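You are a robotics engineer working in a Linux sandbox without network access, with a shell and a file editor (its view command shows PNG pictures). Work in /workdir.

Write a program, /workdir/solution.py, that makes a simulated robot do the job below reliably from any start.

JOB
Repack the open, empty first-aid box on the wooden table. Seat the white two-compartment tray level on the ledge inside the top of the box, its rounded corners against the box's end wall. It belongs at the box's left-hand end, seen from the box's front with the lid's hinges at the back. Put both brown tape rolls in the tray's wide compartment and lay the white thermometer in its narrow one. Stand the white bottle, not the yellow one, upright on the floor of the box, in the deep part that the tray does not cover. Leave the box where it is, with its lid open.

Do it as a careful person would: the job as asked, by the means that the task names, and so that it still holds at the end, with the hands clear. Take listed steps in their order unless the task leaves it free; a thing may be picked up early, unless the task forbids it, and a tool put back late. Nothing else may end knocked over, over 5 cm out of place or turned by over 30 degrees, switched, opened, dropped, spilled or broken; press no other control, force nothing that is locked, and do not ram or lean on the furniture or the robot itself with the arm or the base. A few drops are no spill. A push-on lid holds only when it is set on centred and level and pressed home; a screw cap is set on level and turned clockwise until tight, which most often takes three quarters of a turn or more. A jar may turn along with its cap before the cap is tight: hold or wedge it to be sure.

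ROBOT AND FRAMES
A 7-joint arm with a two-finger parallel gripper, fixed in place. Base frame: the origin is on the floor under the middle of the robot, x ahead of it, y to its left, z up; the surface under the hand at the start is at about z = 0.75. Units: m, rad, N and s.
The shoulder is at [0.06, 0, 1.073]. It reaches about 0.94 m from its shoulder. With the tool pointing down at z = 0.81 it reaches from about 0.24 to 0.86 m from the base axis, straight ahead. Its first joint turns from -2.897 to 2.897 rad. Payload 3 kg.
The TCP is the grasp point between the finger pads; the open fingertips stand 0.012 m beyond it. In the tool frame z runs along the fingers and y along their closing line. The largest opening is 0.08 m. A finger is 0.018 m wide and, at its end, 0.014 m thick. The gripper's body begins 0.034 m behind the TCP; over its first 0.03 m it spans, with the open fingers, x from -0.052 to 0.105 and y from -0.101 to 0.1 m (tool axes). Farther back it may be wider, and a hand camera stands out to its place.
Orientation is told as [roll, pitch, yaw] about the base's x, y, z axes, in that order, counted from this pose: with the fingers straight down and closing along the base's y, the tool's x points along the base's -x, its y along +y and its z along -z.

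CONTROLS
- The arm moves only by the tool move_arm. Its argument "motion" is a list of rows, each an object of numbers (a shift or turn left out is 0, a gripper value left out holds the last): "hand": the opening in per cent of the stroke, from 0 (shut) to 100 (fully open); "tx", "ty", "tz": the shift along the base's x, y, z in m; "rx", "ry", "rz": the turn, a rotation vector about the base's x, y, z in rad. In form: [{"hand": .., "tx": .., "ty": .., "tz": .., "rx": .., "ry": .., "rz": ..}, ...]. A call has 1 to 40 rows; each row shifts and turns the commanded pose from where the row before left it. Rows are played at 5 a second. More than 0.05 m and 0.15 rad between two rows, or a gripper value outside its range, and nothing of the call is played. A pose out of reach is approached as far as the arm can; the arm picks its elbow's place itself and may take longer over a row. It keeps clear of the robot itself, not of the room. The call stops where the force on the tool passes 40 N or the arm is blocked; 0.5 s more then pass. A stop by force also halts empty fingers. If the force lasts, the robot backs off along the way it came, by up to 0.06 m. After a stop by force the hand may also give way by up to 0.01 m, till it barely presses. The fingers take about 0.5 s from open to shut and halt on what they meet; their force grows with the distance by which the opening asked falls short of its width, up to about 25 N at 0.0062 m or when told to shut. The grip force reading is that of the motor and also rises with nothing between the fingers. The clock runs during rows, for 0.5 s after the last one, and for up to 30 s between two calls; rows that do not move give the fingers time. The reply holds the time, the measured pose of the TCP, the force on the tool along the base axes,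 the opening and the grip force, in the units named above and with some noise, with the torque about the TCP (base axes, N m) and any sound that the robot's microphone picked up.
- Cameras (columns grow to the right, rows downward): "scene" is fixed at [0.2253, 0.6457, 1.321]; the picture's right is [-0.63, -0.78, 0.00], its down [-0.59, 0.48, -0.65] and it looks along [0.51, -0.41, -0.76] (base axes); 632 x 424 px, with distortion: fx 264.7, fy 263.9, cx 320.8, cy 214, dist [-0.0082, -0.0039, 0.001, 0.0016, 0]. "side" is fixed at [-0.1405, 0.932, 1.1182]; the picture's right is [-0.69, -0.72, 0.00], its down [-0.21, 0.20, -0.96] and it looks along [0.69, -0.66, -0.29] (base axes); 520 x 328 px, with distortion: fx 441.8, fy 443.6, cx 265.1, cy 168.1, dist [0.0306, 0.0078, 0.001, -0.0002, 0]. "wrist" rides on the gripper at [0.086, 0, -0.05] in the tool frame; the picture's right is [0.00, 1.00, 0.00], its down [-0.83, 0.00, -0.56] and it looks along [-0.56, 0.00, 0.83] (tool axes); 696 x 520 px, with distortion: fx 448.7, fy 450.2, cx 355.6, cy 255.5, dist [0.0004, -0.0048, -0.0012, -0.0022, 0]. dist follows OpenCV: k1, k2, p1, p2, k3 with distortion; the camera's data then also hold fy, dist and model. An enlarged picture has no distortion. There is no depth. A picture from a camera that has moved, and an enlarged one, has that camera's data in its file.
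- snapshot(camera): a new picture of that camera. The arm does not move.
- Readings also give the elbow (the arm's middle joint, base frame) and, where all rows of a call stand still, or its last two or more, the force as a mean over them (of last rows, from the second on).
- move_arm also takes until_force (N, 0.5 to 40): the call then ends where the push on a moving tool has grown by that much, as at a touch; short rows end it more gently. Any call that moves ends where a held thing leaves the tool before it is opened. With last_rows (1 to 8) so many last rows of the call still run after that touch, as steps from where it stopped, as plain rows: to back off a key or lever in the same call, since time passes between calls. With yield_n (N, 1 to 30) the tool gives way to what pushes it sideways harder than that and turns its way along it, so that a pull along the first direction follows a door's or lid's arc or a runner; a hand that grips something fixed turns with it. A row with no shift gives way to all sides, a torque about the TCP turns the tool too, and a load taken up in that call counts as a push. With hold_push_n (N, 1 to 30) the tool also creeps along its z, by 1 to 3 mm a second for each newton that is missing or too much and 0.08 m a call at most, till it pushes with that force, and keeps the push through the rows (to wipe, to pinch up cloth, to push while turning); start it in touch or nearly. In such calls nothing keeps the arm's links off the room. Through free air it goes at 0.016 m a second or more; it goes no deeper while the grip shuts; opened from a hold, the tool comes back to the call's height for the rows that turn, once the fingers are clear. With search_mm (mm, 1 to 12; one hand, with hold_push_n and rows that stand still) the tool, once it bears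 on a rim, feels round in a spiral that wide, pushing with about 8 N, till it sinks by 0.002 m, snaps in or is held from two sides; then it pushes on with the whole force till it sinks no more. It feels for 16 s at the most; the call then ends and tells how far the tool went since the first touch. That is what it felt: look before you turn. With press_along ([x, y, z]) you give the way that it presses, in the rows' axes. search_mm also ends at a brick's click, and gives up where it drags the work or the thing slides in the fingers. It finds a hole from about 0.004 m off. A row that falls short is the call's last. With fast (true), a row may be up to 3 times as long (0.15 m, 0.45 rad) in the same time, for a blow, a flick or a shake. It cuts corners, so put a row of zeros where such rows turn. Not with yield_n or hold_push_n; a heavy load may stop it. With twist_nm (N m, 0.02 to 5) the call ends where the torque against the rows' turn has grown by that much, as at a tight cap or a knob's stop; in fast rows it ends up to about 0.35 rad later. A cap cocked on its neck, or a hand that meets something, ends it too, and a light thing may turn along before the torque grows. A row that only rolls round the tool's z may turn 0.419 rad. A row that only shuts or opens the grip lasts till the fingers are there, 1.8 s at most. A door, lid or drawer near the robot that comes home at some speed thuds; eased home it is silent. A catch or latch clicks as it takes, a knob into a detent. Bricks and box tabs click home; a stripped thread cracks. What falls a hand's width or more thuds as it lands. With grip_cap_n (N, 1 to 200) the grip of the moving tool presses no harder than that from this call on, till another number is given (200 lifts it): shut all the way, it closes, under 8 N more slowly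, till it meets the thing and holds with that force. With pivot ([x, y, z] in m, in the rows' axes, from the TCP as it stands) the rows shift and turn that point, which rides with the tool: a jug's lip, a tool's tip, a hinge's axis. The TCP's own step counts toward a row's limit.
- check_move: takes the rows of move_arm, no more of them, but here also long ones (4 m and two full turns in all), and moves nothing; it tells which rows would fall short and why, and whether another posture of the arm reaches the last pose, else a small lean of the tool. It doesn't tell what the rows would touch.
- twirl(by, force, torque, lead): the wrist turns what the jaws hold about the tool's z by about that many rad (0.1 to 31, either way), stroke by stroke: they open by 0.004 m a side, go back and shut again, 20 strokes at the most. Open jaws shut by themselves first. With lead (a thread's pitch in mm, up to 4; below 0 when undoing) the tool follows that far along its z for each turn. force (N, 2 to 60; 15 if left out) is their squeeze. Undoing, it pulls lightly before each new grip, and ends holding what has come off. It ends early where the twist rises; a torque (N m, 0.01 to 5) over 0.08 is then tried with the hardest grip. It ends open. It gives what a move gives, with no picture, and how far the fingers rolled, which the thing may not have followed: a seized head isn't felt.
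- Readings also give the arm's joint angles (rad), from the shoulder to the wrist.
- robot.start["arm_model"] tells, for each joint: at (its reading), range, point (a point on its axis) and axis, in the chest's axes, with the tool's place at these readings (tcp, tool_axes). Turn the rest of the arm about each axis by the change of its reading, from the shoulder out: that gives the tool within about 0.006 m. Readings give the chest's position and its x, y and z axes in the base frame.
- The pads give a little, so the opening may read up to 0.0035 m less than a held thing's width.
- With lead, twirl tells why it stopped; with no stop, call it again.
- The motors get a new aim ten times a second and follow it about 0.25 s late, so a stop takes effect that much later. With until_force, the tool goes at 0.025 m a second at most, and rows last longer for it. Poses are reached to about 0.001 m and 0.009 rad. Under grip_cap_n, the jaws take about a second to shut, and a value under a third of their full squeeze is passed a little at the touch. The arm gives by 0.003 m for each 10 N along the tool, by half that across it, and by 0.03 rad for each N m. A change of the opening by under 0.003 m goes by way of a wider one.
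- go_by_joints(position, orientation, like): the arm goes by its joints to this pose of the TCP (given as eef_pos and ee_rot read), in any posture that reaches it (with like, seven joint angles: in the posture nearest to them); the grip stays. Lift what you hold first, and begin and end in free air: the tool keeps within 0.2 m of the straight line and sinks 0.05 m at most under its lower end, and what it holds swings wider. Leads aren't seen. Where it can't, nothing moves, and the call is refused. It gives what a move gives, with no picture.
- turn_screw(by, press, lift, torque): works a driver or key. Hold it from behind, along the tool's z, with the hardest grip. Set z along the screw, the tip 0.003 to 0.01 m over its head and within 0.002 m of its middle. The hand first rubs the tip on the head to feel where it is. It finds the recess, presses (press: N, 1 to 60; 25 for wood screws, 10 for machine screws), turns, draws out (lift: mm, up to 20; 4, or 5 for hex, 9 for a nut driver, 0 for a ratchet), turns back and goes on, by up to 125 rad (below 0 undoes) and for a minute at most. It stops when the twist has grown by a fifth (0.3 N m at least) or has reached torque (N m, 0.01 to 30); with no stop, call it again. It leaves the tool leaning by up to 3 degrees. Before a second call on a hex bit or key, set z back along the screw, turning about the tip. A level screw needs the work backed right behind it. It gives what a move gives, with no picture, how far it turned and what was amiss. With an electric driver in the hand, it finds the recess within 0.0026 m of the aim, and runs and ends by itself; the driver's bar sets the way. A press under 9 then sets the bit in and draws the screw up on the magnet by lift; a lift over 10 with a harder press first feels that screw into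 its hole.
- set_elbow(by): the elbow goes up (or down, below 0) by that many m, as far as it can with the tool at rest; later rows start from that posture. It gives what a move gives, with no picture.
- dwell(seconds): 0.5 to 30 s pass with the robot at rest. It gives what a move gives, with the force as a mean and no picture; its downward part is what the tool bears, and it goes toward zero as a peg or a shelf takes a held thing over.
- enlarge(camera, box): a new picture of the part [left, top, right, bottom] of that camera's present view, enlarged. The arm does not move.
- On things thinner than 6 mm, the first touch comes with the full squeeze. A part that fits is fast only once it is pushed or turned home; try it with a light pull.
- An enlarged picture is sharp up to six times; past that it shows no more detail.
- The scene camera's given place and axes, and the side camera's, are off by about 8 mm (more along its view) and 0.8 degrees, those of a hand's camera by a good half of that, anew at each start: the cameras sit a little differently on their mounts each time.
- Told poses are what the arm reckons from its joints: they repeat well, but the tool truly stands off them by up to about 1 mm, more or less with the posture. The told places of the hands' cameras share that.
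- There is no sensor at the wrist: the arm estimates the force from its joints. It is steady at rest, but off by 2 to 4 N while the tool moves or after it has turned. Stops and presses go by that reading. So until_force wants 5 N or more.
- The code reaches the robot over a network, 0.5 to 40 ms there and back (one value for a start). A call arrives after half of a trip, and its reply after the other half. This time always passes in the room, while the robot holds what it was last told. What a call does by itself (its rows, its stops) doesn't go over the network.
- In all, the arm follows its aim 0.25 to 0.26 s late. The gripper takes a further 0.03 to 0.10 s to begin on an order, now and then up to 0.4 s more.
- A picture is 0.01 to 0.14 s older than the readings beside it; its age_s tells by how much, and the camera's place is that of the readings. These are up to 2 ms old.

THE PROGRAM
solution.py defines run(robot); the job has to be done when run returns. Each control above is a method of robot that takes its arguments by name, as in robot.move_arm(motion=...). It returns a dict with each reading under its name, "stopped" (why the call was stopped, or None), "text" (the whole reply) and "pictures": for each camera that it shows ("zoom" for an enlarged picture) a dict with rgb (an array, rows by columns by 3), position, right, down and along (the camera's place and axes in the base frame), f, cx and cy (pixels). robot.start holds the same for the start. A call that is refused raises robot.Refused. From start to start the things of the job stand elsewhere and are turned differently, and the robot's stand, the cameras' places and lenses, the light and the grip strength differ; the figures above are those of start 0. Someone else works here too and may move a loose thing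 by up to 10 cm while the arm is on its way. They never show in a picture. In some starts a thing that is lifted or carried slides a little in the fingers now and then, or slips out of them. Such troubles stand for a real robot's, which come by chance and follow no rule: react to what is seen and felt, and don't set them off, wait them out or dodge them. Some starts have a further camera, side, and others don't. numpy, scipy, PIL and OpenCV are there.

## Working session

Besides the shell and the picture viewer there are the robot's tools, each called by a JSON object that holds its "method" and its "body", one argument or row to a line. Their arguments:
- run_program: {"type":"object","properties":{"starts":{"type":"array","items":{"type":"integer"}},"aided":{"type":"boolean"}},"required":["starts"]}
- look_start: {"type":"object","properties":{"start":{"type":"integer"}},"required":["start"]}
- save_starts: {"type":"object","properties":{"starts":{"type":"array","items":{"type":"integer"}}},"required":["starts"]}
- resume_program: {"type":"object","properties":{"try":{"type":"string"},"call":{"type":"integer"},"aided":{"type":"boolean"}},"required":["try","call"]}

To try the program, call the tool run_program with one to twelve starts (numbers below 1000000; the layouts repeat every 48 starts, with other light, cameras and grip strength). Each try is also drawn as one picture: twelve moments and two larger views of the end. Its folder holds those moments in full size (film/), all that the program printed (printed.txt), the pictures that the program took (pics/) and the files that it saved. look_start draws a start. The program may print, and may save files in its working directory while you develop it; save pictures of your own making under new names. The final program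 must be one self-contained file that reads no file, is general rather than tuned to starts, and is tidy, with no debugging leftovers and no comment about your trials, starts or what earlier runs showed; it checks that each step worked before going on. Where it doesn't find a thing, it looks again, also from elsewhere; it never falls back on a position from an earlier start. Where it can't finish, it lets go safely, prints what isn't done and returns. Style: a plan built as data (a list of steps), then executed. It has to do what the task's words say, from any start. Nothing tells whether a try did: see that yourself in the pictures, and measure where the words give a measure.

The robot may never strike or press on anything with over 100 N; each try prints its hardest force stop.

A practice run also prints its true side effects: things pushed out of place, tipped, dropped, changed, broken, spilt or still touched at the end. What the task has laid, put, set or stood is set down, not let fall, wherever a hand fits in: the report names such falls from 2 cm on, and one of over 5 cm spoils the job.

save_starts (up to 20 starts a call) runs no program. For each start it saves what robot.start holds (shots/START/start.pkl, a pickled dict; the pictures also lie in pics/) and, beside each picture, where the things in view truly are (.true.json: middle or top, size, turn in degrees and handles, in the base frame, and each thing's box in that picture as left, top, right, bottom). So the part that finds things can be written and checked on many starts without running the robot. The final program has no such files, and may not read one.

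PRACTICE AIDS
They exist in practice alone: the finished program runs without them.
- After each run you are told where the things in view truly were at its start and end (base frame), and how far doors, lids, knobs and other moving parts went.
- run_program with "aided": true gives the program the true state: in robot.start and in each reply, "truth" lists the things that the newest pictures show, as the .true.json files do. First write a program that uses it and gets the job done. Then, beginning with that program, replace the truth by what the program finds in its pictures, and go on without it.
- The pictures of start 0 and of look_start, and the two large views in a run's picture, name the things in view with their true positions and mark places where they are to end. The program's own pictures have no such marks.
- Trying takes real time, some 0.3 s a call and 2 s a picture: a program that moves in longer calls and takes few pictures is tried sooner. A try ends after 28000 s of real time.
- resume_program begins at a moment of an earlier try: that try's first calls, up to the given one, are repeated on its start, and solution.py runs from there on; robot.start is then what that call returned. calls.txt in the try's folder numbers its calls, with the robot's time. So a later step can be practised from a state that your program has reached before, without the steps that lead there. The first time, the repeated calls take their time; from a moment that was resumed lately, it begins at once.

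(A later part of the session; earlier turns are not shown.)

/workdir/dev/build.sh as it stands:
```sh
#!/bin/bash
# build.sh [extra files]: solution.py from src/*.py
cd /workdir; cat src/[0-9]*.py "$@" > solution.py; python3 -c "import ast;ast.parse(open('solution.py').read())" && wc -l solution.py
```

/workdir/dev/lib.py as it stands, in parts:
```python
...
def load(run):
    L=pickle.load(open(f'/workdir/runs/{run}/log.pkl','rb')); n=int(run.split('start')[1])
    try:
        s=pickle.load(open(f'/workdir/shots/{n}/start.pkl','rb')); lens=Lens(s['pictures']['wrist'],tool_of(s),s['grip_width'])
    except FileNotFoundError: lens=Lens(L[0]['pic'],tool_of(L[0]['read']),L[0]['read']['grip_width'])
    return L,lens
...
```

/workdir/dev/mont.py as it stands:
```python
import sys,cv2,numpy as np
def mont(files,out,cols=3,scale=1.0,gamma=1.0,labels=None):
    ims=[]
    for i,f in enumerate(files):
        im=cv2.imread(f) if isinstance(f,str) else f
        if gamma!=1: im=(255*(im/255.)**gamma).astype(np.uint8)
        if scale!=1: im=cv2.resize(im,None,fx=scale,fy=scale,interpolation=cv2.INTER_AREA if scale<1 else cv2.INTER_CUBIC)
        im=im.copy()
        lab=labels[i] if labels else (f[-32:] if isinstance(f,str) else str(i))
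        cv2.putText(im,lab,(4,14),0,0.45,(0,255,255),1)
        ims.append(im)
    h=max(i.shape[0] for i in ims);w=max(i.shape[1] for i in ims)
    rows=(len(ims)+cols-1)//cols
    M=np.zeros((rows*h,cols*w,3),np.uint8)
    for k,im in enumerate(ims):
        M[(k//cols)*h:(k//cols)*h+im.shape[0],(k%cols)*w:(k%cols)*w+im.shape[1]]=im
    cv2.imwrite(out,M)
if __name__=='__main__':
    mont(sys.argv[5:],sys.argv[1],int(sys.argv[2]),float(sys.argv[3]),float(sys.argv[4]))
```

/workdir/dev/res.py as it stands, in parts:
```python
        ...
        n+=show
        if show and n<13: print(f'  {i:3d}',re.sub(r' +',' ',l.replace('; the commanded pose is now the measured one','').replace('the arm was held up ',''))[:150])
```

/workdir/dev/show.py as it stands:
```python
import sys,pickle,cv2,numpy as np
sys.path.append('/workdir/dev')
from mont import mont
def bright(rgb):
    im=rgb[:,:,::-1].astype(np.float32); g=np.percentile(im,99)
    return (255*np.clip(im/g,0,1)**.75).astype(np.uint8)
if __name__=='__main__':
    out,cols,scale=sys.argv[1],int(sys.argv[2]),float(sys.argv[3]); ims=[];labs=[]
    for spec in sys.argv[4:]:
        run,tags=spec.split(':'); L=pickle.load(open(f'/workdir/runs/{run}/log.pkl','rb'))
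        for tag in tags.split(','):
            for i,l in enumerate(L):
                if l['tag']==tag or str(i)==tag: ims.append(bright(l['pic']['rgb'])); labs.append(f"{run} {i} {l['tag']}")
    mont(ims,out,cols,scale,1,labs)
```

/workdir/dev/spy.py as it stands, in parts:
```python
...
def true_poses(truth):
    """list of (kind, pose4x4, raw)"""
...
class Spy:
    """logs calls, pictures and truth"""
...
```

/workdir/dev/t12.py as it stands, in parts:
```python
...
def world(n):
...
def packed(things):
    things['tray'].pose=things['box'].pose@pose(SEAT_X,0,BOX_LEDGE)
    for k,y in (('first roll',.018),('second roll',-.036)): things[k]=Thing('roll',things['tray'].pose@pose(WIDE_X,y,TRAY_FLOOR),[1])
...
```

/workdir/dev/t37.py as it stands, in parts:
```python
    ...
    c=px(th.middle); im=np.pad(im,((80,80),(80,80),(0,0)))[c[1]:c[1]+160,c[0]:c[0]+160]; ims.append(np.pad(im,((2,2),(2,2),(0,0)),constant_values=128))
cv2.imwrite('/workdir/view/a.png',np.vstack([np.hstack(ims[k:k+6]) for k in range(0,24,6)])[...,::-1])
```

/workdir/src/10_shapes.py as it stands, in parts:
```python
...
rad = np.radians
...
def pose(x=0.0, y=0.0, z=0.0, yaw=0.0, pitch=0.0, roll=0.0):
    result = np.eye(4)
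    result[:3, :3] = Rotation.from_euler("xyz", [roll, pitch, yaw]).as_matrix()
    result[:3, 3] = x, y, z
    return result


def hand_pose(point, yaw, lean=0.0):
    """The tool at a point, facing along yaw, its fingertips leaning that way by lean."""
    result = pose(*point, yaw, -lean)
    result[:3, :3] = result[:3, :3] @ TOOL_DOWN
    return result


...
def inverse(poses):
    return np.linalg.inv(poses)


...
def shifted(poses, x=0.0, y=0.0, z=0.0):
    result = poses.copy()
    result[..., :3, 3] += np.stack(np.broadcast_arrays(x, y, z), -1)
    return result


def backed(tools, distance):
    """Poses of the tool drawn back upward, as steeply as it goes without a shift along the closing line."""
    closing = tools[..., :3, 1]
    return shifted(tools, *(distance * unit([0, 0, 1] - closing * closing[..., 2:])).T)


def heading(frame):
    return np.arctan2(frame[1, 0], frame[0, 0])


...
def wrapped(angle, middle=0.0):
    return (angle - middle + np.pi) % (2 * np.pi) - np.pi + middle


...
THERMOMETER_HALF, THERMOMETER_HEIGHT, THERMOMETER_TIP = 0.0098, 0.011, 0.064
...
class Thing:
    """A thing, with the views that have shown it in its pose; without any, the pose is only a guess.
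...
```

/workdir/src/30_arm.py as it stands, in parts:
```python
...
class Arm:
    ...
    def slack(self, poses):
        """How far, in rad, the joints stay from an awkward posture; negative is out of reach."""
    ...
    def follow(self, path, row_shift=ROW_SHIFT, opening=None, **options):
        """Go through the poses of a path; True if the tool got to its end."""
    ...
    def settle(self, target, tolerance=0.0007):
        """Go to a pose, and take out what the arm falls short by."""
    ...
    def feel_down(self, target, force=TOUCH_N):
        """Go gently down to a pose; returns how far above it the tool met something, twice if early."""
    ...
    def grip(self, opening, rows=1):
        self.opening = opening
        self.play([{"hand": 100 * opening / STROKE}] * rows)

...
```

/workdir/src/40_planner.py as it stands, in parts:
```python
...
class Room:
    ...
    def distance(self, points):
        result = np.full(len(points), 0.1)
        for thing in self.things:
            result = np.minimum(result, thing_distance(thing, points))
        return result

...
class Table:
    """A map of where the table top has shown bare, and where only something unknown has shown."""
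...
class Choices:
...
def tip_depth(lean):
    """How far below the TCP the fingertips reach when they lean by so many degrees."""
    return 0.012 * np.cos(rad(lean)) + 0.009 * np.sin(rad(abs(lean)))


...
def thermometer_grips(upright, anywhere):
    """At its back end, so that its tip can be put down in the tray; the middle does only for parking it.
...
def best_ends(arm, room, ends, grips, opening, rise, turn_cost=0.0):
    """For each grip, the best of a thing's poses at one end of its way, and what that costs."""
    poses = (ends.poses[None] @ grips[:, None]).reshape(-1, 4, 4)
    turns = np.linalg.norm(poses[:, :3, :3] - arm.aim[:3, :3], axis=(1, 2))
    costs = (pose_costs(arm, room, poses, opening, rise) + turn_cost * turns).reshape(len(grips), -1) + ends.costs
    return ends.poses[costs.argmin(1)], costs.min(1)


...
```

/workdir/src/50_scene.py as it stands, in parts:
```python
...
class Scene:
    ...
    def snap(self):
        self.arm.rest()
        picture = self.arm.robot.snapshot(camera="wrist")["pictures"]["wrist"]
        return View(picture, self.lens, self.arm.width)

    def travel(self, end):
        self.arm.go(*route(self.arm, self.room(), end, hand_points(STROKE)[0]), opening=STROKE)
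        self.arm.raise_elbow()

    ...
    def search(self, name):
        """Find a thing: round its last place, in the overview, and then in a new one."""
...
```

```bash
cd /workdir && n=$(grep -n "approach thermometer" runs/033_start125/notes.txt | head -1 | cut -d: -f1); tail -n +$n runs/033_start125/notes.txt | sed 's/  */ /g; s/; the commanded pose is now the measured one//' | cut -c1-150 | grep -v "seat off\|sight first\|sight second\|sight tray\|best_move\|unmoved" | head -100
```

```text
 120 194s p25 approach thermometer
 123 201s p26 sight thermometer thermometer: True match 0.94 n 2 err [0.8 0.6 0.5] yaw -0.2 tilt 0/0
 123 201s p26 take thermometer
 131 210s p27 feel_down : left -0.8 w 36.2
 134 212s p28 way_out : [0. 0. 0.]
 134 212s p28 way_inward thermometer: [ -0. -120. 0.]
 135 214s p28 set_down thermometer
 [call 136 t=218.2] stopped=stopped in row 17: the held thing left the tool force=[-0.8, 6.5, -4.5] []
 136 218s p28 put_back thermometer
 136 218s p28 let_go thermometer
Setback: the arm was held up (stopped in row 17: the held thing left the tool).
 138 221s p28 search thermometer
 141 225s p29 sight thermometer thermometer: True match 0.97 n 1 err [0.4 0.2 0.5] yaw -0.5 tilt 0/0
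 141 225s p29 look_into_box 
 144 229s p30 sight box box: True match 0.82 n 6 err [-0.3 -0.6 0. ] yaw -0.0 tilt 0/None
 144 229s p30 approach thermometer
 147 234s p31 sight thermometer thermometer: True match 0.96 n 2 err [0.5 0.1 0.5] yaw -0.6 tilt 0/0
 147 234s p31 take thermometer
 155 243s p32 feel_down : left -0.5 w 36.5
 158 245s p33 way_out : [0. 0. 0.]
 158 245s p33 way_inward thermometer: [0. 0. 0.]
 159 247s p33 set_down thermometer
 162 254s p34 put_back thermometer
 [call 163 t=258.7] stopped=stopped in row 19: the held thing left the tool force=[-0.6, 3.5, -1.9] ['heard: thud']
 163 259s p34 let_go thermometer
Setback: the thermometer has shifted in the fingers.
 165 262s p34 search thermometer
 168 266s p35 sight thermometer thermometer: True match 0.91 n 1 err [1.4 0.3 0.5] yaw -0.7 tilt 0/0
 168 266s p35 look_into_box 
 171 271s p36 sight box box: True match 0.82 n 6 err [-0.3 -0.6 0. ] yaw -0.0 tilt 0/None
 171 271s p36 make_room thermometer
Setback: no grip on the thermometer.
 171 271s p36 search thermometer
 174 276s p37 sight thermometer thermometer: True match 0.92 n 1 err [1.2 0.1 0.5] yaw -0.5 tilt 0/0
 174 276s p37 make_room thermometer
Setback: no grip on the thermometer.
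 174 276s p37 search thermometer
 177 280s p38 sight thermometer thermometer: True match 0.92 n 1 err [1.1 0.1 0.5] yaw -0.4 tilt 0/0
 177 280s p38 make_room thermometer
Setback: no grip on the thermometer.
 177 280s p38 search thermometer
 180 283s p39 sight thermometer thermometer: True match 0.92 n 1 err [1.1 0.1 0.5] yaw -0.4 tilt 0/0
 180 283s p39 make_room thermometer
Setback: no grip on the thermometer.
 180 283s p39 search thermometer
 183 287s p40 sight thermometer thermometer: True match 0.92 n 1 err [1.2 0.1 0.5] yaw -0.5 tilt 0/0
 183 287s p40 make_room thermometer
Setback: no grip on the thermometer.
 183 287s p40 search thermometer
 186 290s p41 sight thermometer thermometer: True match 0.92 n 1 err [1.2 0.1 0.5] yaw -0.4 tilt 0/0
 186 290s p41 make_room thermometer
Setback: no grip on the thermometer.
 186 290s p41 approach bottle
 189 297s p42 sight bottle bottle: True match 0.77 n 2 err [-0.4 -0.8 2. ] tilt 0/0
 189 297s p42 take bottle
 197 306s p43 feel_down : left 0.4 w 49.9
 200 308s p44 way_out : [0. 0. 0.]
 201 310s p44 set_down bottle
 207 320s p44 feel_down : left 3.9 w 24.7
 207 320s p44 let_go bottle
 209 324s p44 look_into_box 
 212 331s p45 sight box box: True match 0.82 n 6 err [-0.3 -0.6 0. ] yaw -0.0 tilt 0/None
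 212 331s p45 sight bottle bottle: False 
 212 331s p45 search bottle
 215 337s p46 sight bottle bottle: True match 0.81 n 1 err [-103.4 102.4 -254. ] tilt 90/2
 215 337s p46 make_room bottle
Setback: no grip on the bottle.
 215 337s p46 search bottle
 218 343s p47 sight bottle bottle: True match 0.57 n 1 err [ -46.8 75.7 -153. ] tilt 90/2
 218 343s p47 make_room bottle
 218 343s p47 approach bottle
 221 351s p48 sight bottle bottle: False 
Setback: the bottle is not where it was.
 221 351s p48 search bottle
 224 356s p49 sight bottle bottle: True match 0.91 n 1 err [-0.5 -1.5 0. ] tilt 90/90
 224 356s p49 approach bottle
 227 366s p50 sight bottle bottle: True match 0.76 n 1 err [ 2. -1. 0.] tilt 90/90
 227 366s p50 take bottle
 [call 235 t=373.8] stopped=stopped in row 10: the force on the tool changed by as much as was asked; the commanded pose now lies on the row's line, a
 235 374s p51 feel_down : left 4.8 w 49.7
 235 374s p51 let_go bottle
Setback: the fingers met something at the bottle.
 237 377s p51 search bottle
 240 382s p52 sight bottle bottle: True match 0.91 n 1 err [-0.6 -1.4 0. ] tilt 90/90
 240 382s p52 look_into_box 
 243 384s p53 sight box box: True match 0.78 n 1 err [-0.4 -0.7 0. ] yaw -0.0 tilt 0/None
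 243 384s p53 approach bottle
 246 392s p54 sight bottle bottle: True match 0.76 n 1 err [ 1.8 -0.8 0. ] tilt 90/90
 246 392s p54 take bottle
 252 398s p55 feel_down : left 0.9 w 49.4
 255 400s p56 way_out : [4.3 2.5 0. ]
 256 402s p56 set_down bottle
 262 414s p56 feel_down : left 2.2 w 24.7
 262 414s p56 let_go bottle
 264 417s p56 look_into_box 
 267 423s p57 sight box box: True match 0.76 n 2 err [-0.3 -0.7 0. ] yaw -0.0 tilt 0/None
 267 423s p57 sight bottle bottle: True match 0.75 n 1 err [1.2 1.2 2. ] tilt 0/0
 267 423s p57 search thermometer
 270 426s p58 sight thermometer thermometer: True match 0.91 n 1 err [-0. -0.1 0.5] yaw 0.2 tilt 0/0
 270 426s p58 make_room thermometer
```

```bash
cd /workdir && n=$(grep -n "^ 270 " runs/033_start125/notes.txt | head -1 | cut -d: -f1); tail -n +$n runs/033_start125/notes.txt | sed 's/  */ /g; s/; the commanded pose is now the measured one//' | cut -c1-150 | grep -v "seat off\|sight first\|sight second\|sight tray\|best_move\|unmoved\|search therm\|make_room therm\|no grip on the therm\|sight thermometer" | head -50
cat > dev/t38.py <<'PYEOF'
from lib import *
L,lens=load('033_start125')
ims=[]
for i in (44,45,46,47,48,49):
    l=L[i-1]; im=cv2.resize(np.ascontiguousarray(bright(l['pic']['rgb'])),(464,347)); cv2.putText(im,f"p{i}",(5,20),0,.7,(255,0,0),2); ims.append(im)
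    print(i,[(k,r['centre'],r.get('tilt')) for k,T,r in true_poses(l['truth']) if k in('bottle','thermometer')])
cv2.imwrite('/workdir/view/a.png',np.vstack([np.hstack(ims[:3]),np.hstack(ims[3:])])[...,::-1])
PYEOF
cd dev && python3 t38.py
```

```text
 270 426s p58 approach thermometer
 [call 272 t=432.0] stopped=None force=[2.5, 1.9, -0.8] ['out of reach, approached as far as the arm can: row 1']
 274 433s p59 take thermometer
 282 441s p60 feel_down : left 0.3 w 36.2
 285 444s p61 way_out : [0. 0. 0.]
 285 444s p61 way_inward thermometer: [0. 0. 0.]
 286 445s p61 set_down thermometer
 294 457s p62 feel_down : left 2.4 w 18.2
 294 457s p62 let_go thermometer
 299 464s p63 look_into_box 
 302 467s p64 sight box box: True match 0.76 n 3 err [-0.1 -0.6 0. ] yaw -0.1 tilt 0/None
 302 467s p64 sight bottle bottle: True match 0.79 n 1 err [1.2 0.7 2. ] tilt 0/0
 302 467s p64 approach thermometer
 305 472s p65 take thermometer
 311 477s p66 let_go thermometer
Setback: the thermometer has moved.
 316 483s p67 look_into_box 
 319 486s p68 sight box box: True match 0.77 n 4 err [-0.1 -0.6 0. ] yaw -0.1 tilt 0/None
 319 486s p68 sight bottle bottle: True match 0.82 n 1 err [1.3 0.8 2. ] tilt 0/0
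 319 486s p68 approach thermometer
 322 491s p69 take thermometer
 330 500s p70 feel_down : left -0.3 w 36.2
 333 502s p71 way_out : [0. 0. 0.]
 333 502s p71 way_inward thermometer: [0. 0. 0.]
 334 504s p71 set_down thermometer
 [call 335 t=504.4] stopped=stopped in row 1: the held thing left the tool force=[0.0, -1.4, -0.4] []
 335 504s p71 put_back thermometer
 335 504s p71 let_go thermometer
Setback: the arm was held up (stopped in row 1: the held thing left the tool).
 340 511s p72 look_into_box 
 343 515s p73 sight box box: True match 0.76 n 5 err [-0.1 -0.6 0. ] yaw -0.1 tilt 0/None
 343 515s p73 sight bottle bottle: True match 0.85 n 1 err [1.1 0.4 2. ] tilt 0/0
 343 515s p73 approach thermometer
 346 520s p74 take thermometer
 352 527s p75 feel_down : left 0.2 w 36.0
 355 529s p76 way_out : [0. 0. 0.]
 355 529s p76 way_inward thermometer: [0. 0. 0.]
 356 531s p76 set_down thermometer
 [call 357 t=536.2] stopped=stopped in row 25: the held thing left the tool force=[0.7, 5.5, -7.1] ['heard: thud']
 357 536s p76 put_back thermometer
 357 536s p76 let_go thermometer
Setback: the arm was held up (stopped in row 25: the held thing left the tool).
 362 544s p77 look_into_box 
 365 547s p78 sight box box: True match 0.76 n 6 err [-0.1 -0.6 0. ] yaw -0.1 tilt 0/None
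 365 547s p78 sight bottle bottle: True match 0.81 n 2 err [1.3 0.6 2. ] tilt 0/0
 365 547s p78 approach thermometer
 368 553s p79 take thermometer
 374 560s p80 feel_down : left 0.0 w 35.8
 377 562s p81 way_out : [0. 0. 0.]
 377 562s p81 way_inward thermometer: [0. 0. 0.]
44 [('thermometer', [0.615, 0.24, 0.755], 0), ('bottle', [0.38, 0.314, 0.806], 0)]
45 [('thermometer', [0.615, 0.24, 0.755], 0), ('bottle', [0.75, 0.216, 0.974], 10)]
46 [('thermometer', [0.615, 0.24, 0.755], 0), ('bottle', [0.685, 0.142, 1.028], 2)]
47 [('thermometer', [0.615, 0.24, 0.755], 0), ('bottle', [0.736, 0.166, 0.991], 2)]
48 [('thermometer', [0.61, 0.239, 0.755], 0), ('bottle', [0.65, 0.277, 0.771], 90)]
49 [('thermometer', [0.61, 0.239, 0.755], 0), ('bottle', [0.65, 0.277, 0.771], 90)]
```

View /workdir/view/a.png

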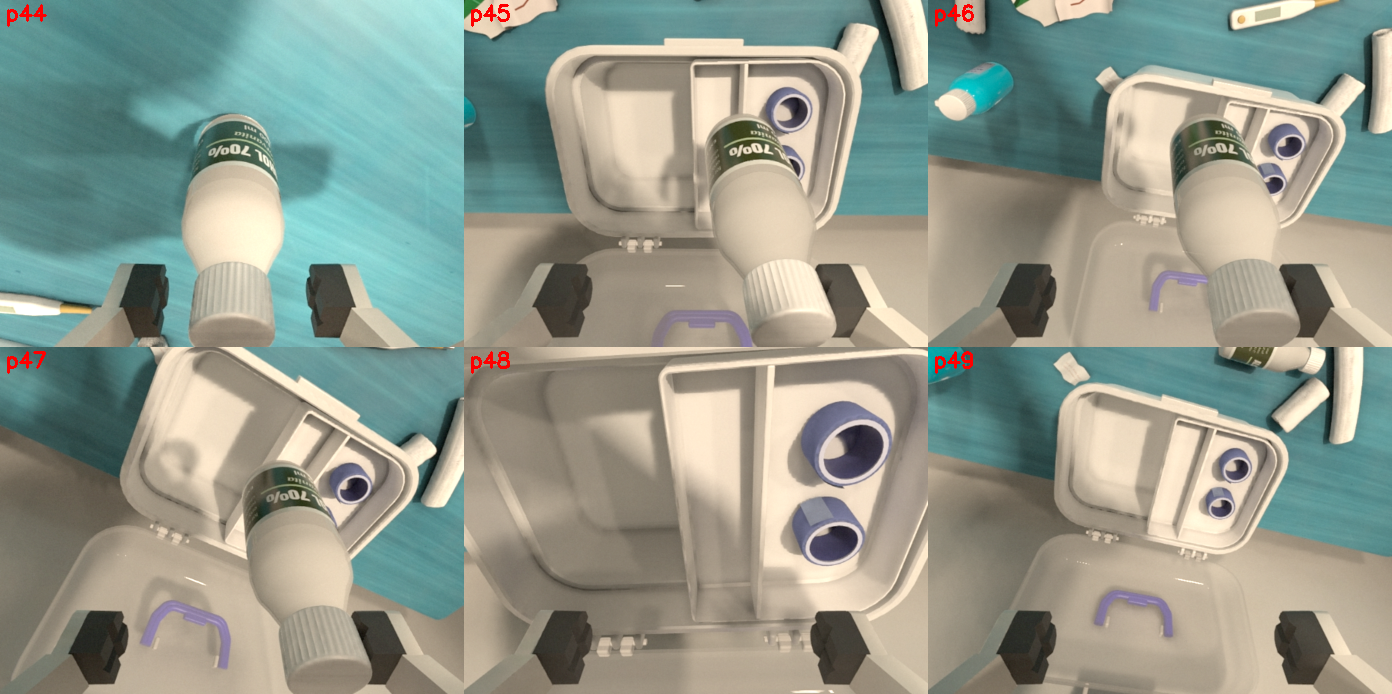

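```bash
cd /workdir && n=$(grep -n "^ 377 " runs/033_start125/notes.txt | head -1 | cut -d: -f1); tail -n +$n runs/033_start125/notes.txt | sed 's/  */ /g; s/; the commanded pose is now the measured one//' | cut -c1-170 | grep -v "seat off\|sight first\|sight second\|sight tray\|unmoved\|sight bottle" | head -50; grep -n "sight thermometer\|best_move thermometer: grip" runs/033_start125/notes.txt | sed 's/  */ /g' | awk '$2>=270' | cut -c1-130 | head -30
```

```text
 377 562s p81 way_out : [0. 0. 0.]
 377 562s p81 way_inward thermometer: [0. 0. 0.]
 378 564s p81 set_down thermometer
 [call 379 t=564.5] stopped=stopped in row 1: the held thing left the tool force=[0.8, -0.2, -0.7] []
 379 564s p81 put_back thermometer
 379 564s p81 let_go thermometer
Setback: the arm was held up (stopped in row 1: the held thing left the tool).
 381 568s p81 search thermometer
 384 571s p82 sight thermometer thermometer: True match 0.94 n 1 err [ 0.9 -0.2 -0.5] yaw 0.0 tilt 0/178
 384 571s p82 look_into_box 
 387 574s p83 sight box box: True match 0.76 n 6 err [-0.1 -0.5 0. ] yaw -0.1 tilt 0/None
 387 574s p83 best_move thermometer: grip [-40. 0. 13.2] z [ 0. 0. -1.] goal [80.5 20.9 83.9]
 387 574s p83 approach thermometer
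 387 574s p83 best_move thermometer: grip [-40. 0. 13.2] z [ 0. 0. -1.] goal [80.5 20.9 83.9]
 390 579s p84 sight thermometer thermometer: True match 0.77 n 2 err [ 1.4 0.1 -0.5] yaw -0.1 tilt 0/178
 390 579s p84 best_move thermometer: grip [-40. 0. 13.2] z [ 0. 0. -1.] goal [80.5 20.9 83.9]
 390 579s p84 take thermometer
 397 587s p85 feel_down : left 0.1 w 36.2
 400 589s p86 way_out : [0. 0. 0.]
 400 589s p86 way_inward thermometer: [0. 0. 0.]
 401 591s p86 set_down thermometer
 404 598s p87 put_back thermometer
 406 611s p87 let_go thermometer
Setback: the thermometer has shifted in the fingers.
 408 615s p87 search thermometer
 411 618s p88 sight thermometer thermometer: True match 0.93 n 1 err [ 1.1 -0.2 -0.5] yaw 0.5 tilt 0/178
 411 618s p88 look_into_box 
 414 621s p89 sight box box: True match 0.76 n 6 err [-0.1 -0.5 0. ] yaw -0.1 tilt 0/None
Not done: lay the thermometer in the narrow compartment.
cpu 80 rss 303
248: 270 426s p58 sight thermometer thermometer: True match 0.91 n 1 err [-0. -0.1 0.5] yaw 0.2 tilt 0/0
251: 270 426s p58 best_move thermometer: grip [-10. 0. 15.1] z [-0.3 0. -1. ] goal [59.6 24.4 75. ]
253: 270 426s p58 best_move thermometer: grip [-10. 0. 15.1] z [-0.3 0. -1. ] goal [59.6 24.4 75. ]
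255: 274 433s p59 sight thermometer thermometer: True match 0.94 n 2 err [0.1 0.9 0.5] yaw 0.1 tilt 0/0
256: 274 433s p59 best_move thermometer: grip [-10. 0. 15.1] z [-0.3 0. -1. ] goal [59.6 24.4 75. ]
267: 299 464s p63 sight thermometer thermometer: True match 0.93 n 1 err [-0.1 -0.3 0.5] yaw 0.0 tilt 0/0
275: 302 467s p64 best_move thermometer: grip [-40. 0. 13.2] z [ 0. 0. -1.] goal [80.4 20.9 83.9]
277: 302 467s p64 best_move thermometer: grip [-40. 0. 13.2] z [ 0. 0. -1.] goal [80.4 20.9 83.9]
278: 305 472s p65 sight thermometer thermometer: True match 0.86 n 2 err [ 1.1 -0.2 0.5] yaw 0.1 tilt 0/0
279: 305 472s p65 best_move thermometer: grip [-40. 0. 13.2] z [ 0. 0. -1.] goal [80.4 20.9 83.9]
285: 316 483s p67 sight thermometer thermometer: True match 0.94 n 1 err [-0.6 0.3 0.5] yaw -0.1 tilt 0/0
293: 319 486s p68 best_move thermometer: grip [-40. 0. 13.2] z [ 0. 0. -1.] goal [80.4 20.9 83.9]
295: 319 486s p68 best_move thermometer: grip [-40. 0. 13.2] z [ 0. 0. -1.] goal [80.4 20.9 83.9]
296: 322 491s p69 sight thermometer thermometer: True match 0.91 n 2 err [ 0.6 -0. 0.5] yaw -0.1 tilt 0/0
297: 322 491s p69 best_move thermometer: grip [-40. 0. 13.2] z [ 0. 0. -1.] goal [80.4 20.9 83.9]
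310: 340 511s p72 sight thermometer thermometer: True match 0.90 n 1 err [-1.1 0.1 0.5] yaw -0.0 tilt 0/0
318: 343 515s p73 best_move thermometer: grip [-40. 0. 13.2] z [ 0. 0. -1.] goal [80.5 20.9 83.9]
320: 343 515s p73 best_move thermometer: grip [-40. 0. 13.2] z [ 0. 0. -1.] goal [80.5 20.9 83.9]
321: 346 520s p74 sight thermometer thermometer: True match 0.92 n 2 err [0.9 0.1 0.5] yaw 0.1 tilt 0/0
322: 346 520s p74 best_move thermometer: grip [-40. 0. 13.2] z [ 0. 0. -1.] goal [80.5 20.9 83.9]
335: 362 544s p77 sight thermometer thermometer: True match 0.92 n 1 err [0.6 0.4 0.5] yaw 0.1 tilt 0/0
343: 365 547s p78 best_move thermometer: grip [-40. 0. 13.2] z [ 0. 0. -1.] goal [80.5 20.9 83.9]
345: 365 547s p78 best_move thermometer: grip [-40. 0. 13.2] z [ 0. 0. -1.] goal [80.5 20.9 83.9]
346: 368 553s p79 sight thermometer thermometer: True match 0.89 n 2 err [0.7 0.6 0.5] yaw 0.0 tilt 0/0
347: 368 553s p79 best_move thermometer: grip [-40. 0. 13.2] z [ 0. 0. -1.] goal [80.5 20.9 83.9]
360: 384 571s p82 sight thermometer thermometer: True match 0.94 n 1 err [ 0.9 -0.2 -0.5] yaw 0.0 tilt 0/178
368: 387 574s p83 best_move thermometer: grip [-40. 0. 13.2] z [ 0. 0. -1.] goal [80.5 20.9 83.9]
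370: 387 574s p83 best_move thermometer: grip [-40. 0. 13.2] z [ 0. 0. -1.] goal [80.5 20.9 83.9]
371: 390 579s p84 sight thermometer thermometer: True match 0.77 n 2 err [ 1.4 0.1 -0.5] yaw -0.1 tilt 0/178
372: 390 579s p84 best_move thermometer: grip [-40. 0. 13.2] z [ 0. 0. -1.] goal [80.5 20.9 83.9]
```

```bash
cd /workdir && cat > dev/t39.py <<'PYEOF'
import glob,re,sys
for f in sorted(sum((glob.glob(f'/workdir/runs/{a}*/notes.txt') for a in sys.argv[1:]),[]),key=lambda f:(int(re.search(r'start(\d+)',f)[1]),f)):
    T=open(f).read()
    if 'CHAOS' in T: continue
    out=[]; grip=''; cur=None
    for l in T.split('\n'):
        m=re.search(r'best_move (\w+): grip \[\s*(\S+)',l)
        if m and cur is None: grip=m[2] if m[1]=='thermometer' else ''
        m=re.search(r' take (\w+)',l)
        if m: cur=[m[1][:2]+grip.rstrip('.'),'']; lifted=False
        if cur is None: continue
        if 'held thing left' in l and not cur[1].startswith('OUT'): cur[1]='OUT'
        if 'set_down' in l: lifted=True
        m=re.search(r'feel_down : left (\S+)',l)
        if m and lifted and not cur[1]: cur[1]='%.0f'%float(m[1])
        if 'put_back' in l and not cur[1]: cur[1]='SH'
        if 'let_go' in l:
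            if lifted or cur[1]: out.append(':'.join(cur))
            cur=None
    if any('OUT' in o or 'SH' in o for o in out) or int(re.search(r'start(\d+)',f)[1]) in (125,): print(f.split('/')[-2],' '.join(out))
PYEOF
python3 dev/t39.py 023 024 025 026 027 028 029 030 033
```

```text
033_start1 tr:3 ro:2 ro:3 th-40:OUT th-40:OUT th-40:1 bo:2
023_start8 tr:1 ro:3 ro:2 th-52:2 bo:OUT bo:2
033_start15 tr:3 ro:2 ro:2 th-40:2 bo:OUT bo:OUT bo:2
023_start22 tr:1 tr:OUT tr:6 ro:3 ro:3 th-52:OUT th-52:1 bo:2
033_start22 tr:2 tr:3 ro:3 ro:2 th-40:SH th-40:OUT bo:1
023_start27 tr:2 ro:3 ro:2 th-52:OUT th-52:OUT th-52:2 bo:OUT bo:1
033_start27 tr:3 ro:3 ro:3 th-40:OUT th-40:2 bo:2
033_start42 tr:2 ro:4 ro:2 th-40:SH th-40:OUT th-40:-0 bo:2
027_start48 tr:2 ro:2 ro:2 th-40:OUT th-40:1 bo:2
027_start50 tr:2 ro:2 ro:6 bo:3 th-40:OUT th-40:1 bo:2
033_start50 tr:2 ro:8 ro:3 bo:2 th-10:OUT th-40:2 bo:3
027_start53 tr:2 ro:2 ro:2 th-46:OUT th-36:-0 bo:OUT
029_start56 tr:4 tr:2 ro:8 ro:2 th-40:OUT th-10:3 th-40:-0 bo:2
027_start61 tr:11 ro:4 ro:2 th-40:OUT th-46:OUT th-40:1 bo:OUT bo:2
033_start61 tr:OUT tr:2 tr:2 ro:2 ro:2 th-40:OUT th-40:OUT th-40:OUT th-40:0 bo:2
029_start64 tr:6 ro:7 ro:2 th-40:OUT th-40:OUT th-40:0 bo:OUT bo:2
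033_start64 tr:2 ro:2 ro:9 th-40:OUT th-40:OUT th-40:0 bo:OUT bo:2
029_start72 tr:2 ro:9 ro:2 th-40:OUT th-40:1 bo:3
030_start99 tr:3 ro:3 ro:2 th-10:2 th-40:OUT th-40:-0 bo:2
030_start125 tr:3 ro:1 ro:2 th-40:2 bo:2
033_start125 tr:3 ro:7 ro:2 th-40:OUT th-40:OUT bo:4 bo:2 th-10:2 th-40:OUT th-40:OUT th-40:OUT th-40:SH
```

```bash
cd /workdir/dev && cat > t40.py <<'PYEOF'
from lib import *
from t12 import world, packed
import multiprocessing as mp
def job(a):
    n,x,y=a; arm,things=W[n]; box=things['box']; out=[]
    room=Room([things[k] for k in('box','tray','first roll','second roll')],T)
    for yaw in range(0,360,15):
        th=Thing('thermometer',box.pose@pose(x,y,0,rad(yaw)),[1])
        if room.distance(th.points).min()<0.001: continue
        G=thermometer_grips(True,True)
        c=best_ends(arm,room,Choices(th.pose[None],np.zeros(1)),G.poses,G.opening,.1)[1]
        out.append(np.isfinite(c).any())
    return np.mean(out) if out else np.nan
W={}; T=Table()
for n in (22,13):
    W[n]=world(n); packed(W[n][1])
if __name__=='__main__':
  xs=np.arange(-.26,.261,.04); ys=np.arange(-.22,.03,.02)
  for n in W:
    with mp.Pool(8) as p: r=np.array(p.map(job,[(n,x,y) for y in ys for x in xs])).reshape(len(ys),-1)
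    print(n,'x',xs*100)
    for y,row in zip(ys,r): print('%5.0f'%(y*100),' '.join('  .' if np.isnan(v) else '%3.0f'%(v*100) for v in row))
PYEOF
nproc; time python3 t40.py
```

```text
2
22 x [-26. -22. -18. -14. -10.  -6.  -2.   2.   6.  10.  14.  18.  22.  26.]
  -22 100 100 100 100 100 100 100 100 100 100 100 100 100 100
  -20 100 100 100 100 100 100  88  88 100 100 100 100 100 100
  -18 100 100 100  96  75  67  71  71  62  79 100 100 100 100
  -16 100 100  92  75  67  54  50  54  54  67  79  96 100 100
  -14 100 100  92  75  35  17   0   8  17  41  71  88 100 100
  -12 100 100  83  38  27   0   0   0   0  27  44  79 100 100
  -10 100  92  67  29   0   0   .   .   0  12  29  75  92 100
   -8 100  83  53   9   .   .   .   .   .   .  18  58  88 100
   -6 100  71  29   0   .   .   .   .   .   .   0  47  79 100
   -4  75  67  27   0   .   .   .   .   .   .   0  33  75 100
   -2  62  29  14   0   .   .   .   .   .   .   0  14  71 100
   -0  42   8  14   0   .   .   .   .   .   .   0  14  25  75
    2  21   8   7   0   .   .   .   .   .   .   0   7  12  54
13 x [-26. -22. -18. -14. -10.  -6.  -2.   2.   6.  10.  14.  18.  22.  26.]
  -22 100 100 100 100 100 100 100 100 100 100 100 100 100 100
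  -20 100 100 100 100 100 100  88  88 100 100 100 100 100 100
  -18 100 100 100 100  79  67  75  75  67  79  96 100 100 100
  -16 100 100 100  79  67  58  58  54  58  67  79 100 100 100
  -14 100 100  92  75  47  17   8   8  17  41  75  88 100  92
  -12 100 100  83  44  27   0   0   0   0  27  50  75  88  79
  -10 100  88  71  29   0   0   .   .   0   0  21  50  58  67
   -8 100  88  53  18   .   .   .   .   .   .   9  32  29  42
   -6 100  75  35   0   .   .   .   .   .   .  12  18  12  29
   -4  83  58  27   0   .   .   .   .   .   .   0  13   8  12
   -2  75  25  14   0   .   .   .   .   .   .   0   0   0   4
   -0  50  12  14   0   .   .   .   .   .   .   0   0   0   0
    2  25  12   7   0   .   .   .   .   .   .   0   0   0   0
real	1m0.577s
user	1m59.770s
sys	0m0.265s
```

```bash
cd /workdir && cat > dev/dragtest.py <<'PYEOF'

import sys
sys.path.append('/workdir/dev')
from spy import Spy, true_poses
np.set_printoptions(suppress=True, precision=1, linewidth=200)
def run(robot):
    robot = Spy(robot); scene = Scene(robot); arm = scene.arm
    def where():
        scene.snap()
        return next((T, r) for k, T, r in true_poses(robot.truth) if k == 'thermometer')
    for k, T, r in true_poses(robot.truth):
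        if k != 'thermometer': scene.things[k + str(len(scene.things))] = Thing(k, T, [1])
    T, r = where()
    for lean, yaw, way, mode in ((0, 90, 1, 'pos'), (0, 90, -1, 'push'), (20, 90, 1, 'pos'), (20, 90, -1, 'pos'), (36, 90, 1, 'push'), (36, 90, -1, 'pos'), (30, 45, 1, 'pos')):
        options = np.array([T @ hand_pose((-0.02, 0, THERMOMETER_HEIGHT + tip_depth(s * lean)), rad(yaw + flip), rad(s * lean)) for flip, s in ((0, 1), (180, -1))])
        tool = options[arm.slack(options).argmax()]
        scene.travel(backed(tool, 0.1)); arm.grip(0.0); arm.settle(backed(tool, 0.02))
        left = arm.feel_down(shifted(tool, z=-0.004)); f = arm.reading['contact_force']
        shift = 0.05 * way * T[:3, 1]
        ok = arm.follow([shifted(arm.aim, *shift)], row_shift=0.01, **(dict(hold_push_n=6, press_along=[0, 0, -1]) if mode == 'push' else {}))
        f2 = arm.reading['contact_force']; st = arm.reading['stopped']
        arm.follow([backed(arm.pose, 0.1)]); arm.grip(0.08)
        T2, r = where()
        print(lean, yaw, way, mode, 'left %.1f' % (left * 1000), f, f2, ok, st, 'moved', (inverse(T) @ T2)[:3, 3] * 1000, 'turn %.0f' % np.degrees(wrapped(heading(T2) - heading(T))), r['tilt'])
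        T = T2
PYEOF
dev/build.sh dev/dragtest.py
```

```text
1831 solution.py
```

{"method": "run_program", "body": {
  "starts": [15,72],
  "aided": true
}}

```text
start 15: the program ran to its end; ended at 86 s after 79 calls; force stops 1, the hardest at 40 N; side effects: none; picture: runs/034_start15/film.png
truly, at the start (base frame, m): lift-out tray middle [0.48, 0.205, 0.766], turned -75.0 degrees; first-aid box ledge top [0.777, 0.244, 0.814], turned -89.0 degrees; plaster tape roll middle [0.577, 0.447, 0.762], turned 155.0 degrees; wide tray well top [0.475, 0.224, 0.753], turned -75.0 degrees; plaster tape roll middle [0.261, 0.336, 0.762], turned 19.0 degrees; digital thermometer middle [0.426, 0.466, 0.755], turned 159.0 degrees; narrow tray well top [0.49, 0.166, 0.753], turned -75.0 degrees; alcohol bottle middle [0.25, 0.205, 0.806], turned -77.0 degrees; bottle cap middle [0.25, 0.205, 0.857], turned -77.0 degrees; long wrapped bandage middle [0.516, 0.034, 0.762]; torn foil wrapper middle [0.612, -0.019, 0.753], its own corners [[0.592, 0.052, 0.75], [0.531, -0.009, 0.762], [0.636, -0.099, 0.77], [0.684, -0.028, 0.759]], 100% lying open
truly, at the end (base frame, m): lift-out tray middle [0.48, 0.205, 0.766], turned -75.0 degrees; plaster tape roll middle [0.577, 0.447, 0.762], turned 155.0 degrees; wide tray well top [0.475, 0.224, 0.753], turned -75.0 degrees; plaster tape roll middle [0.261, 0.336, 0.762], turned 19.0 degrees; digital thermometer middle [0.416, 0.438, 0.755], turned 157.0 degrees; narrow tray well top [0.49, 0.166, 0.753], turned -75.0 degrees; alcohol bottle middle [0.25, 0.205, 0.806], turned -77.0 degrees; thermometer button middle [0.465, 0.417, 0.762], slid to -0.0 (shut 0.0, open 0.001); bottle cap middle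 [0.25, 0.205, 0.857], turned -77.0 degrees; long gauze roll middle [0.668, 0.39, 0.763]; short gauze roll middle [0.702, 0.343, 0.764]; long wrapped bandage middle [0.516, 0.034, 0.762]; first-aid box middle [0.78, 0.189, 0.802], turned -89.0 degrees
truly, parts that move: thermometer button slides from 0 (shut) to 1 (open) mm: -0 at the start, -0 to -0 on the way, -0 at the end
   [call 9 t=10.7] stopped=stopped in row 5: the force on the tool changed by as much as was asked; the commanded pose now lies on the row's line, as far along as the tool got force=[0.7, 0.7, 2.0] []
0 90 1 pos left 4.8 [0.7, 0.7, 2.0] [0.2, 0.4, -1.1] True None moved [0.6 1.3 0. ] turn 0 0
   [call 21 t=22.9] stopped=stopped in row 5: the force on the tool changed by as much as was asked; the commanded pose now lies on the row's line, as far along as the tool got force=[-0.3, 0.8, 0.7] []
   [call 22 t=24.5] stopped=stopped in row 6: the force on the tool passed its limit at 40 N (the readings are from after the stop); the commanded pose is now the measured one force=[-0.4, 1.4, 1.5] []
0 90 -1 push left 4.7 [-0.3, 0.8, 0.7] [-0.4, 1.4, 1.5] False stopped in row 6: the force on the tool passed its limit at 40 N (the readings are from after the stop); the commanded pose is now the measured one moved [ -1.7 -26.3   0. ] turn -2 0
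   [call 33 t=35.4] stopped=stopped in row 5: the force on the tool changed by as much as was asked; the commanded pose now lies on the row's line, as far along as the tool got force=[0.1, -0.9, 1.5] []
20 90 1 pos left 4.6 [0.1, -0.9, 1.5] [0.8, -0.5, 0.3] True None moved [-0.3  3.2  0. ] turn 0 0
   [call 43 t=46.2] stopped=stopped in row 5: the force on the tool changed by as much as was asked; the commanded pose now lies on the row's line, as far along as the tool got force=[0.5, 0.5, 0.9] []
20 90 -1 pos left 4.7 [0.5, 0.5, 0.9] [1.0, -0.4, 0.6] True None moved [ 0.4 -0.9  0. ] turn 0 0
   [call 52 t=56.7] stopped=stopped in row 5: the force on the tool changed by as much as was asked; the commanded pose now lies on the row's line, as far along as the tool got force=[0.4, -0.6, 1.0] []
36 90 1 push left 4.7 [0.4, -0.6, 1.0] [2.5, -0.2, 7.5] True None moved [-1.4 49.4  0. ] turn 0 0
   [call 62 t=67.7] stopped=stopped in row 5: the force on the tool changed by as much as was asked; the commanded pose now lies on the row's line, as far along as the tool got force=[0.7, 0.6, 2.4] []
36 90 -1 pos left 4.7 [0.7, 0.6, 2.4] [1.4, -0.4, 0.7] True None moved [ 0.8 -1.8  0. ] turn 0 0
   [call 74 t=81.1] stopped=stopped in row 5: the force on the tool changed by as much as was asked; the commanded pose now lies on the row's line, as far along as the tool got force=[-1.0, -1.5, 2.2] []
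30 45 1 pos left 4.6 [-1.0, -1.5, 2.2] [-1.1, -0.6, 1.8] True None moved [-1.  5.  0.] turn 0 0

start 72: the program ran to its end; ended at 91 s after 78 calls; force stops 1, the hardest at 40 N; side effects: none; picture: runs/034_start72/film.png
truly, at the start (base frame, m): lift-out tray middle [0.524, 0.302, 0.766], turned -156.0 degrees; first-aid box ledge top [0.777, 0.344, 0.814], turned -89.0 degrees; plaster tape roll middle [0.491, 0.73, 0.762], turned -145.0 degrees; wide tray well top [0.542, 0.31, 0.753], turned -156.0 degrees; plaster tape roll middle [0.209, 0.371, 0.762], turned 1.0 degrees; digital thermometer middle [0.391, 0.528, 0.755], turned -85.0 degrees; narrow tray well top [0.488, 0.286, 0.753], turned -156.0 degrees; alcohol bottle middle [0.321, 0.292, 0.806], turned -150.0 degrees; long wrapped bandage middle [0.517, 0.134, 0.762]; bottle cap middle [0.321, 0.292, 0.857], turned -150.0 degrees; paper scrap middle [0.578, 0.017, 0.754], its own corners [[0.557, 0.011, 0.75], [0.589, -0.002, 0.75], [0.593, 0.02, 0.755], [0.568, 0.036, 0.75]], 100% lying open; torn foil wrapper middle [0.612, 0.081, 0.753], its own corners [[0.592, 0.151, 0.75], [0.531, 0.091, 0.762], [0.636, 0.001, 0.77], [0.684, 0.072, 0.759]], 100% lying open; clear case lid middle [0.559, -0.098, 0.778], turned to -0.0 degrees (shut 0.0, open 95.0); torn paper sleeve middle [0.641, 0.114, 0.754], its own corners [[0.612, 0.138, 0.754], [0.63, 0.082, 0.759], [0.674, 0.092, 0.765], [0.654, 0.148, 0.76]], 100% lying open; iodine swab sachet middle [0.57, -0.081, 0.758]; alcohol swab sachet middle [0.575, -0.075, 0.756]
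truly, at the end (base frame, m): lift-out tray middle [0.524, 0.302, 0.766], turned -156.0 degrees; first-aid box ledge top [0.777, 0.344, 0.814], turned -89.0 degrees; plaster tape roll middle [0.491, 0.73, 0.762], turned -145.0 degrees; wide tray well top [0.542, 0.31, 0.753], turned -156.0 degrees; plaster tape roll middle [0.209, 0.371, 0.762], turned 1.0 degrees; digital thermometer middle [0.429, 0.535, 0.755], turned -85.0 degrees; narrow tray well top [0.488, 0.286, 0.753], turned -156.0 degrees; alcohol bottle middle [0.321, 0.292, 0.806], turned -150.0 degrees; thermometer button middle [0.424, 0.588, 0.762], slid to -0.0 (shut 0.0, open 0.001); long gauze roll middle [0.669, 0.49, 0.763]; short gauze roll middle [0.702, 0.442, 0.764]; bottle cap middle [0.321, 0.292, 0.857], turned -150.0 degrees; first-aid box middle [0.78, 0.289, 0.802], turned -89.0 degrees; long wrapped bandage middle [0.517, 0.134, 0.762]
truly, parts that move: clear case lid turns from 0 (shut) to 95 (open) degrees: -0 at the start, -0 to -0 on the way, -0 at the end; thermometer button slides from 0 (shut) to 1 (open) mm: -0 at the start, -0 to -0 on the way, -0 at the end
by as much as was asked; the commanded pose now lies on the row's line, as far along as the tool got force=[-0.5, -0.6, 0.9] []
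0 90 1 pos left 4.7 [-0.5, -0.6, 0.9] [-1.5, -0.9, -0.4] True None moved [-0.6  5.1  0. ] turn 1 0
   [call 18 t=21.9] stopped=stopped in row 5: the force on the tool changed by as much as was asked; the commanded pose now lies on the row's line, as far along as the tool got force=[1.4, -0.1, 2.1] []
   [call 19 t=23.3] stopped=stopped in row 5: the force on the tool passed its limit at 40 N (the readings are from after the stop); the commanded pose is now the measured one force=[-0.5, -1.1, 3.0] []
0 90 -1 push left 5.0 [1.4, -0.1, 2.1] [-0.5, -1.1, 3.0] False stopped in row 5: the force on the tool passed its limit at 40 N (the readings are from after the stop); the commanded pose is now the measured one moved [ -1.9 -17.9   0. ] turn -2 0
   [call 28 t=32.6] stopped=stopped in row 5: the force on the tool changed by as much as was asked; the commanded pose now lies on the row's line, as far along as the tool got force=[-1.1, 1.1, 1.4] []
20 90 1 pos left 4.6 [-1.1, 1.1, 1.4] [-0.3, -1.0, -2.3] True None moved [0.1 2.  0. ] turn 0 0
   [call 40 t=44.6] stopped=stopped in row 5: the force on the tool changed by as much as was asked; the commanded pose now lies on the row's line, as far along as the tool got force=[-1.4, 0.5, 0.0] []
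20 90 -1 pos left 4.7 [-1.4, 0.5, 0.0] [-1.5, 1.0, -1.3] True None moved [-0.1 -2.   0. ] turn 0 0
   [call 47 t=57.1] stopped=None force=[-1.7, -4.2, -2.9] ['out of reach, approached as far as the arm can: row 1']
   [call 51 t=62.2] stopped=stopped in row 5: the force on the tool changed by as much as was asked; the commanded pose now lies on the row's line, as far along as the tool got force=[0.5, -0.8, 0.5] []
36 90 1 push left 4.6 [0.5, -0.8, 0.5] [-2.1, 1.6, 10.3] True None moved [-1.6 48.2  0. ] turn 1 0
   [call 63 t=74.1] stopped=stopped in row 5: the force on the tool changed by as much as was asked; the commanded pose now lies on the row's line, as far along as the tool got force=[-2.0, 0.7, 0.2] []
36 90 -1 pos left 4.9 [-2.0, 0.7, 0.2] [2.3, -0.7, -1.3] True None moved [-0.3 -4.   0. ] turn 0 0
   [call 73 t=86.4] stopped=stopped in row 5: the force on the tool changed by as much as was asked; the commanded pose now lies on the row's line, as far along as the tool got force=[0.0, -1.6, 0.7] []
30 45 1 pos left 4.8 [0.0, -1.6, 0.7] [0.3, 1.3, 0.6] True None moved [-0.4  7.1  0. ] turn 0 0
```

```bash
cd /workdir && python3 - <<'PYEOF'
s=open('dev/dragtest.py').read()
s=s.replace("((0, 90, 1, 'pos'), (0, 90, -1, 'push'), (20, 90, 1, 'pos'), (20, 90, -1, 'pos'), (36, 90, 1, 'push'), (36, 90, -1, 'pos'), (30, 45, 1, 'pos'))",
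"((0, 90, 1, 2.5), (0, 90, -1, 2.5), (20, 90, 1, 2.5), (20, 90, -1, 2.5), (32, 90, 1, 2.5), (32, 90, -1, 2.5), (24, 45, 1, 2.5), (24, 0, -1, 2.5), (0, 0, 1, 2.5), (8, 90, -1, 2.5))")
s=s.replace("shift = 0.05 * way * T[:3, 1]","shift = 0.08 * way * T[:3, 1]; pressed = shifted(arm.pose, z=-mode / 1000); arm.follow([pressed]); f = arm.reading['contact_force']")
s=s.replace("""ok = arm.follow([shifted(arm.aim, *shift)], row_shift=0.01, **(dict(hold_push_n=6, press_along=[0, 0, -1]) if mode == 'push' else {}))""","ok = arm.follow([shifted(pressed, *shift)], row_shift=0.006)")
s=s.replace("robot = Spy(robot); scene","out = sys.stdout; sys.stdout = open('n.txt', 'w'); robot = Spy(robot); scene").replace("r['tilt'])\n        T = T2","r['tilt'], file=out)\n        T = T2").replace("ok, st,","ok, st and st[:60],")
open('dev/dragtest.py','w').write(s)
PYEOF
dev/build.sh dev/dragtest.py
```

```text
1831 solution.py
```

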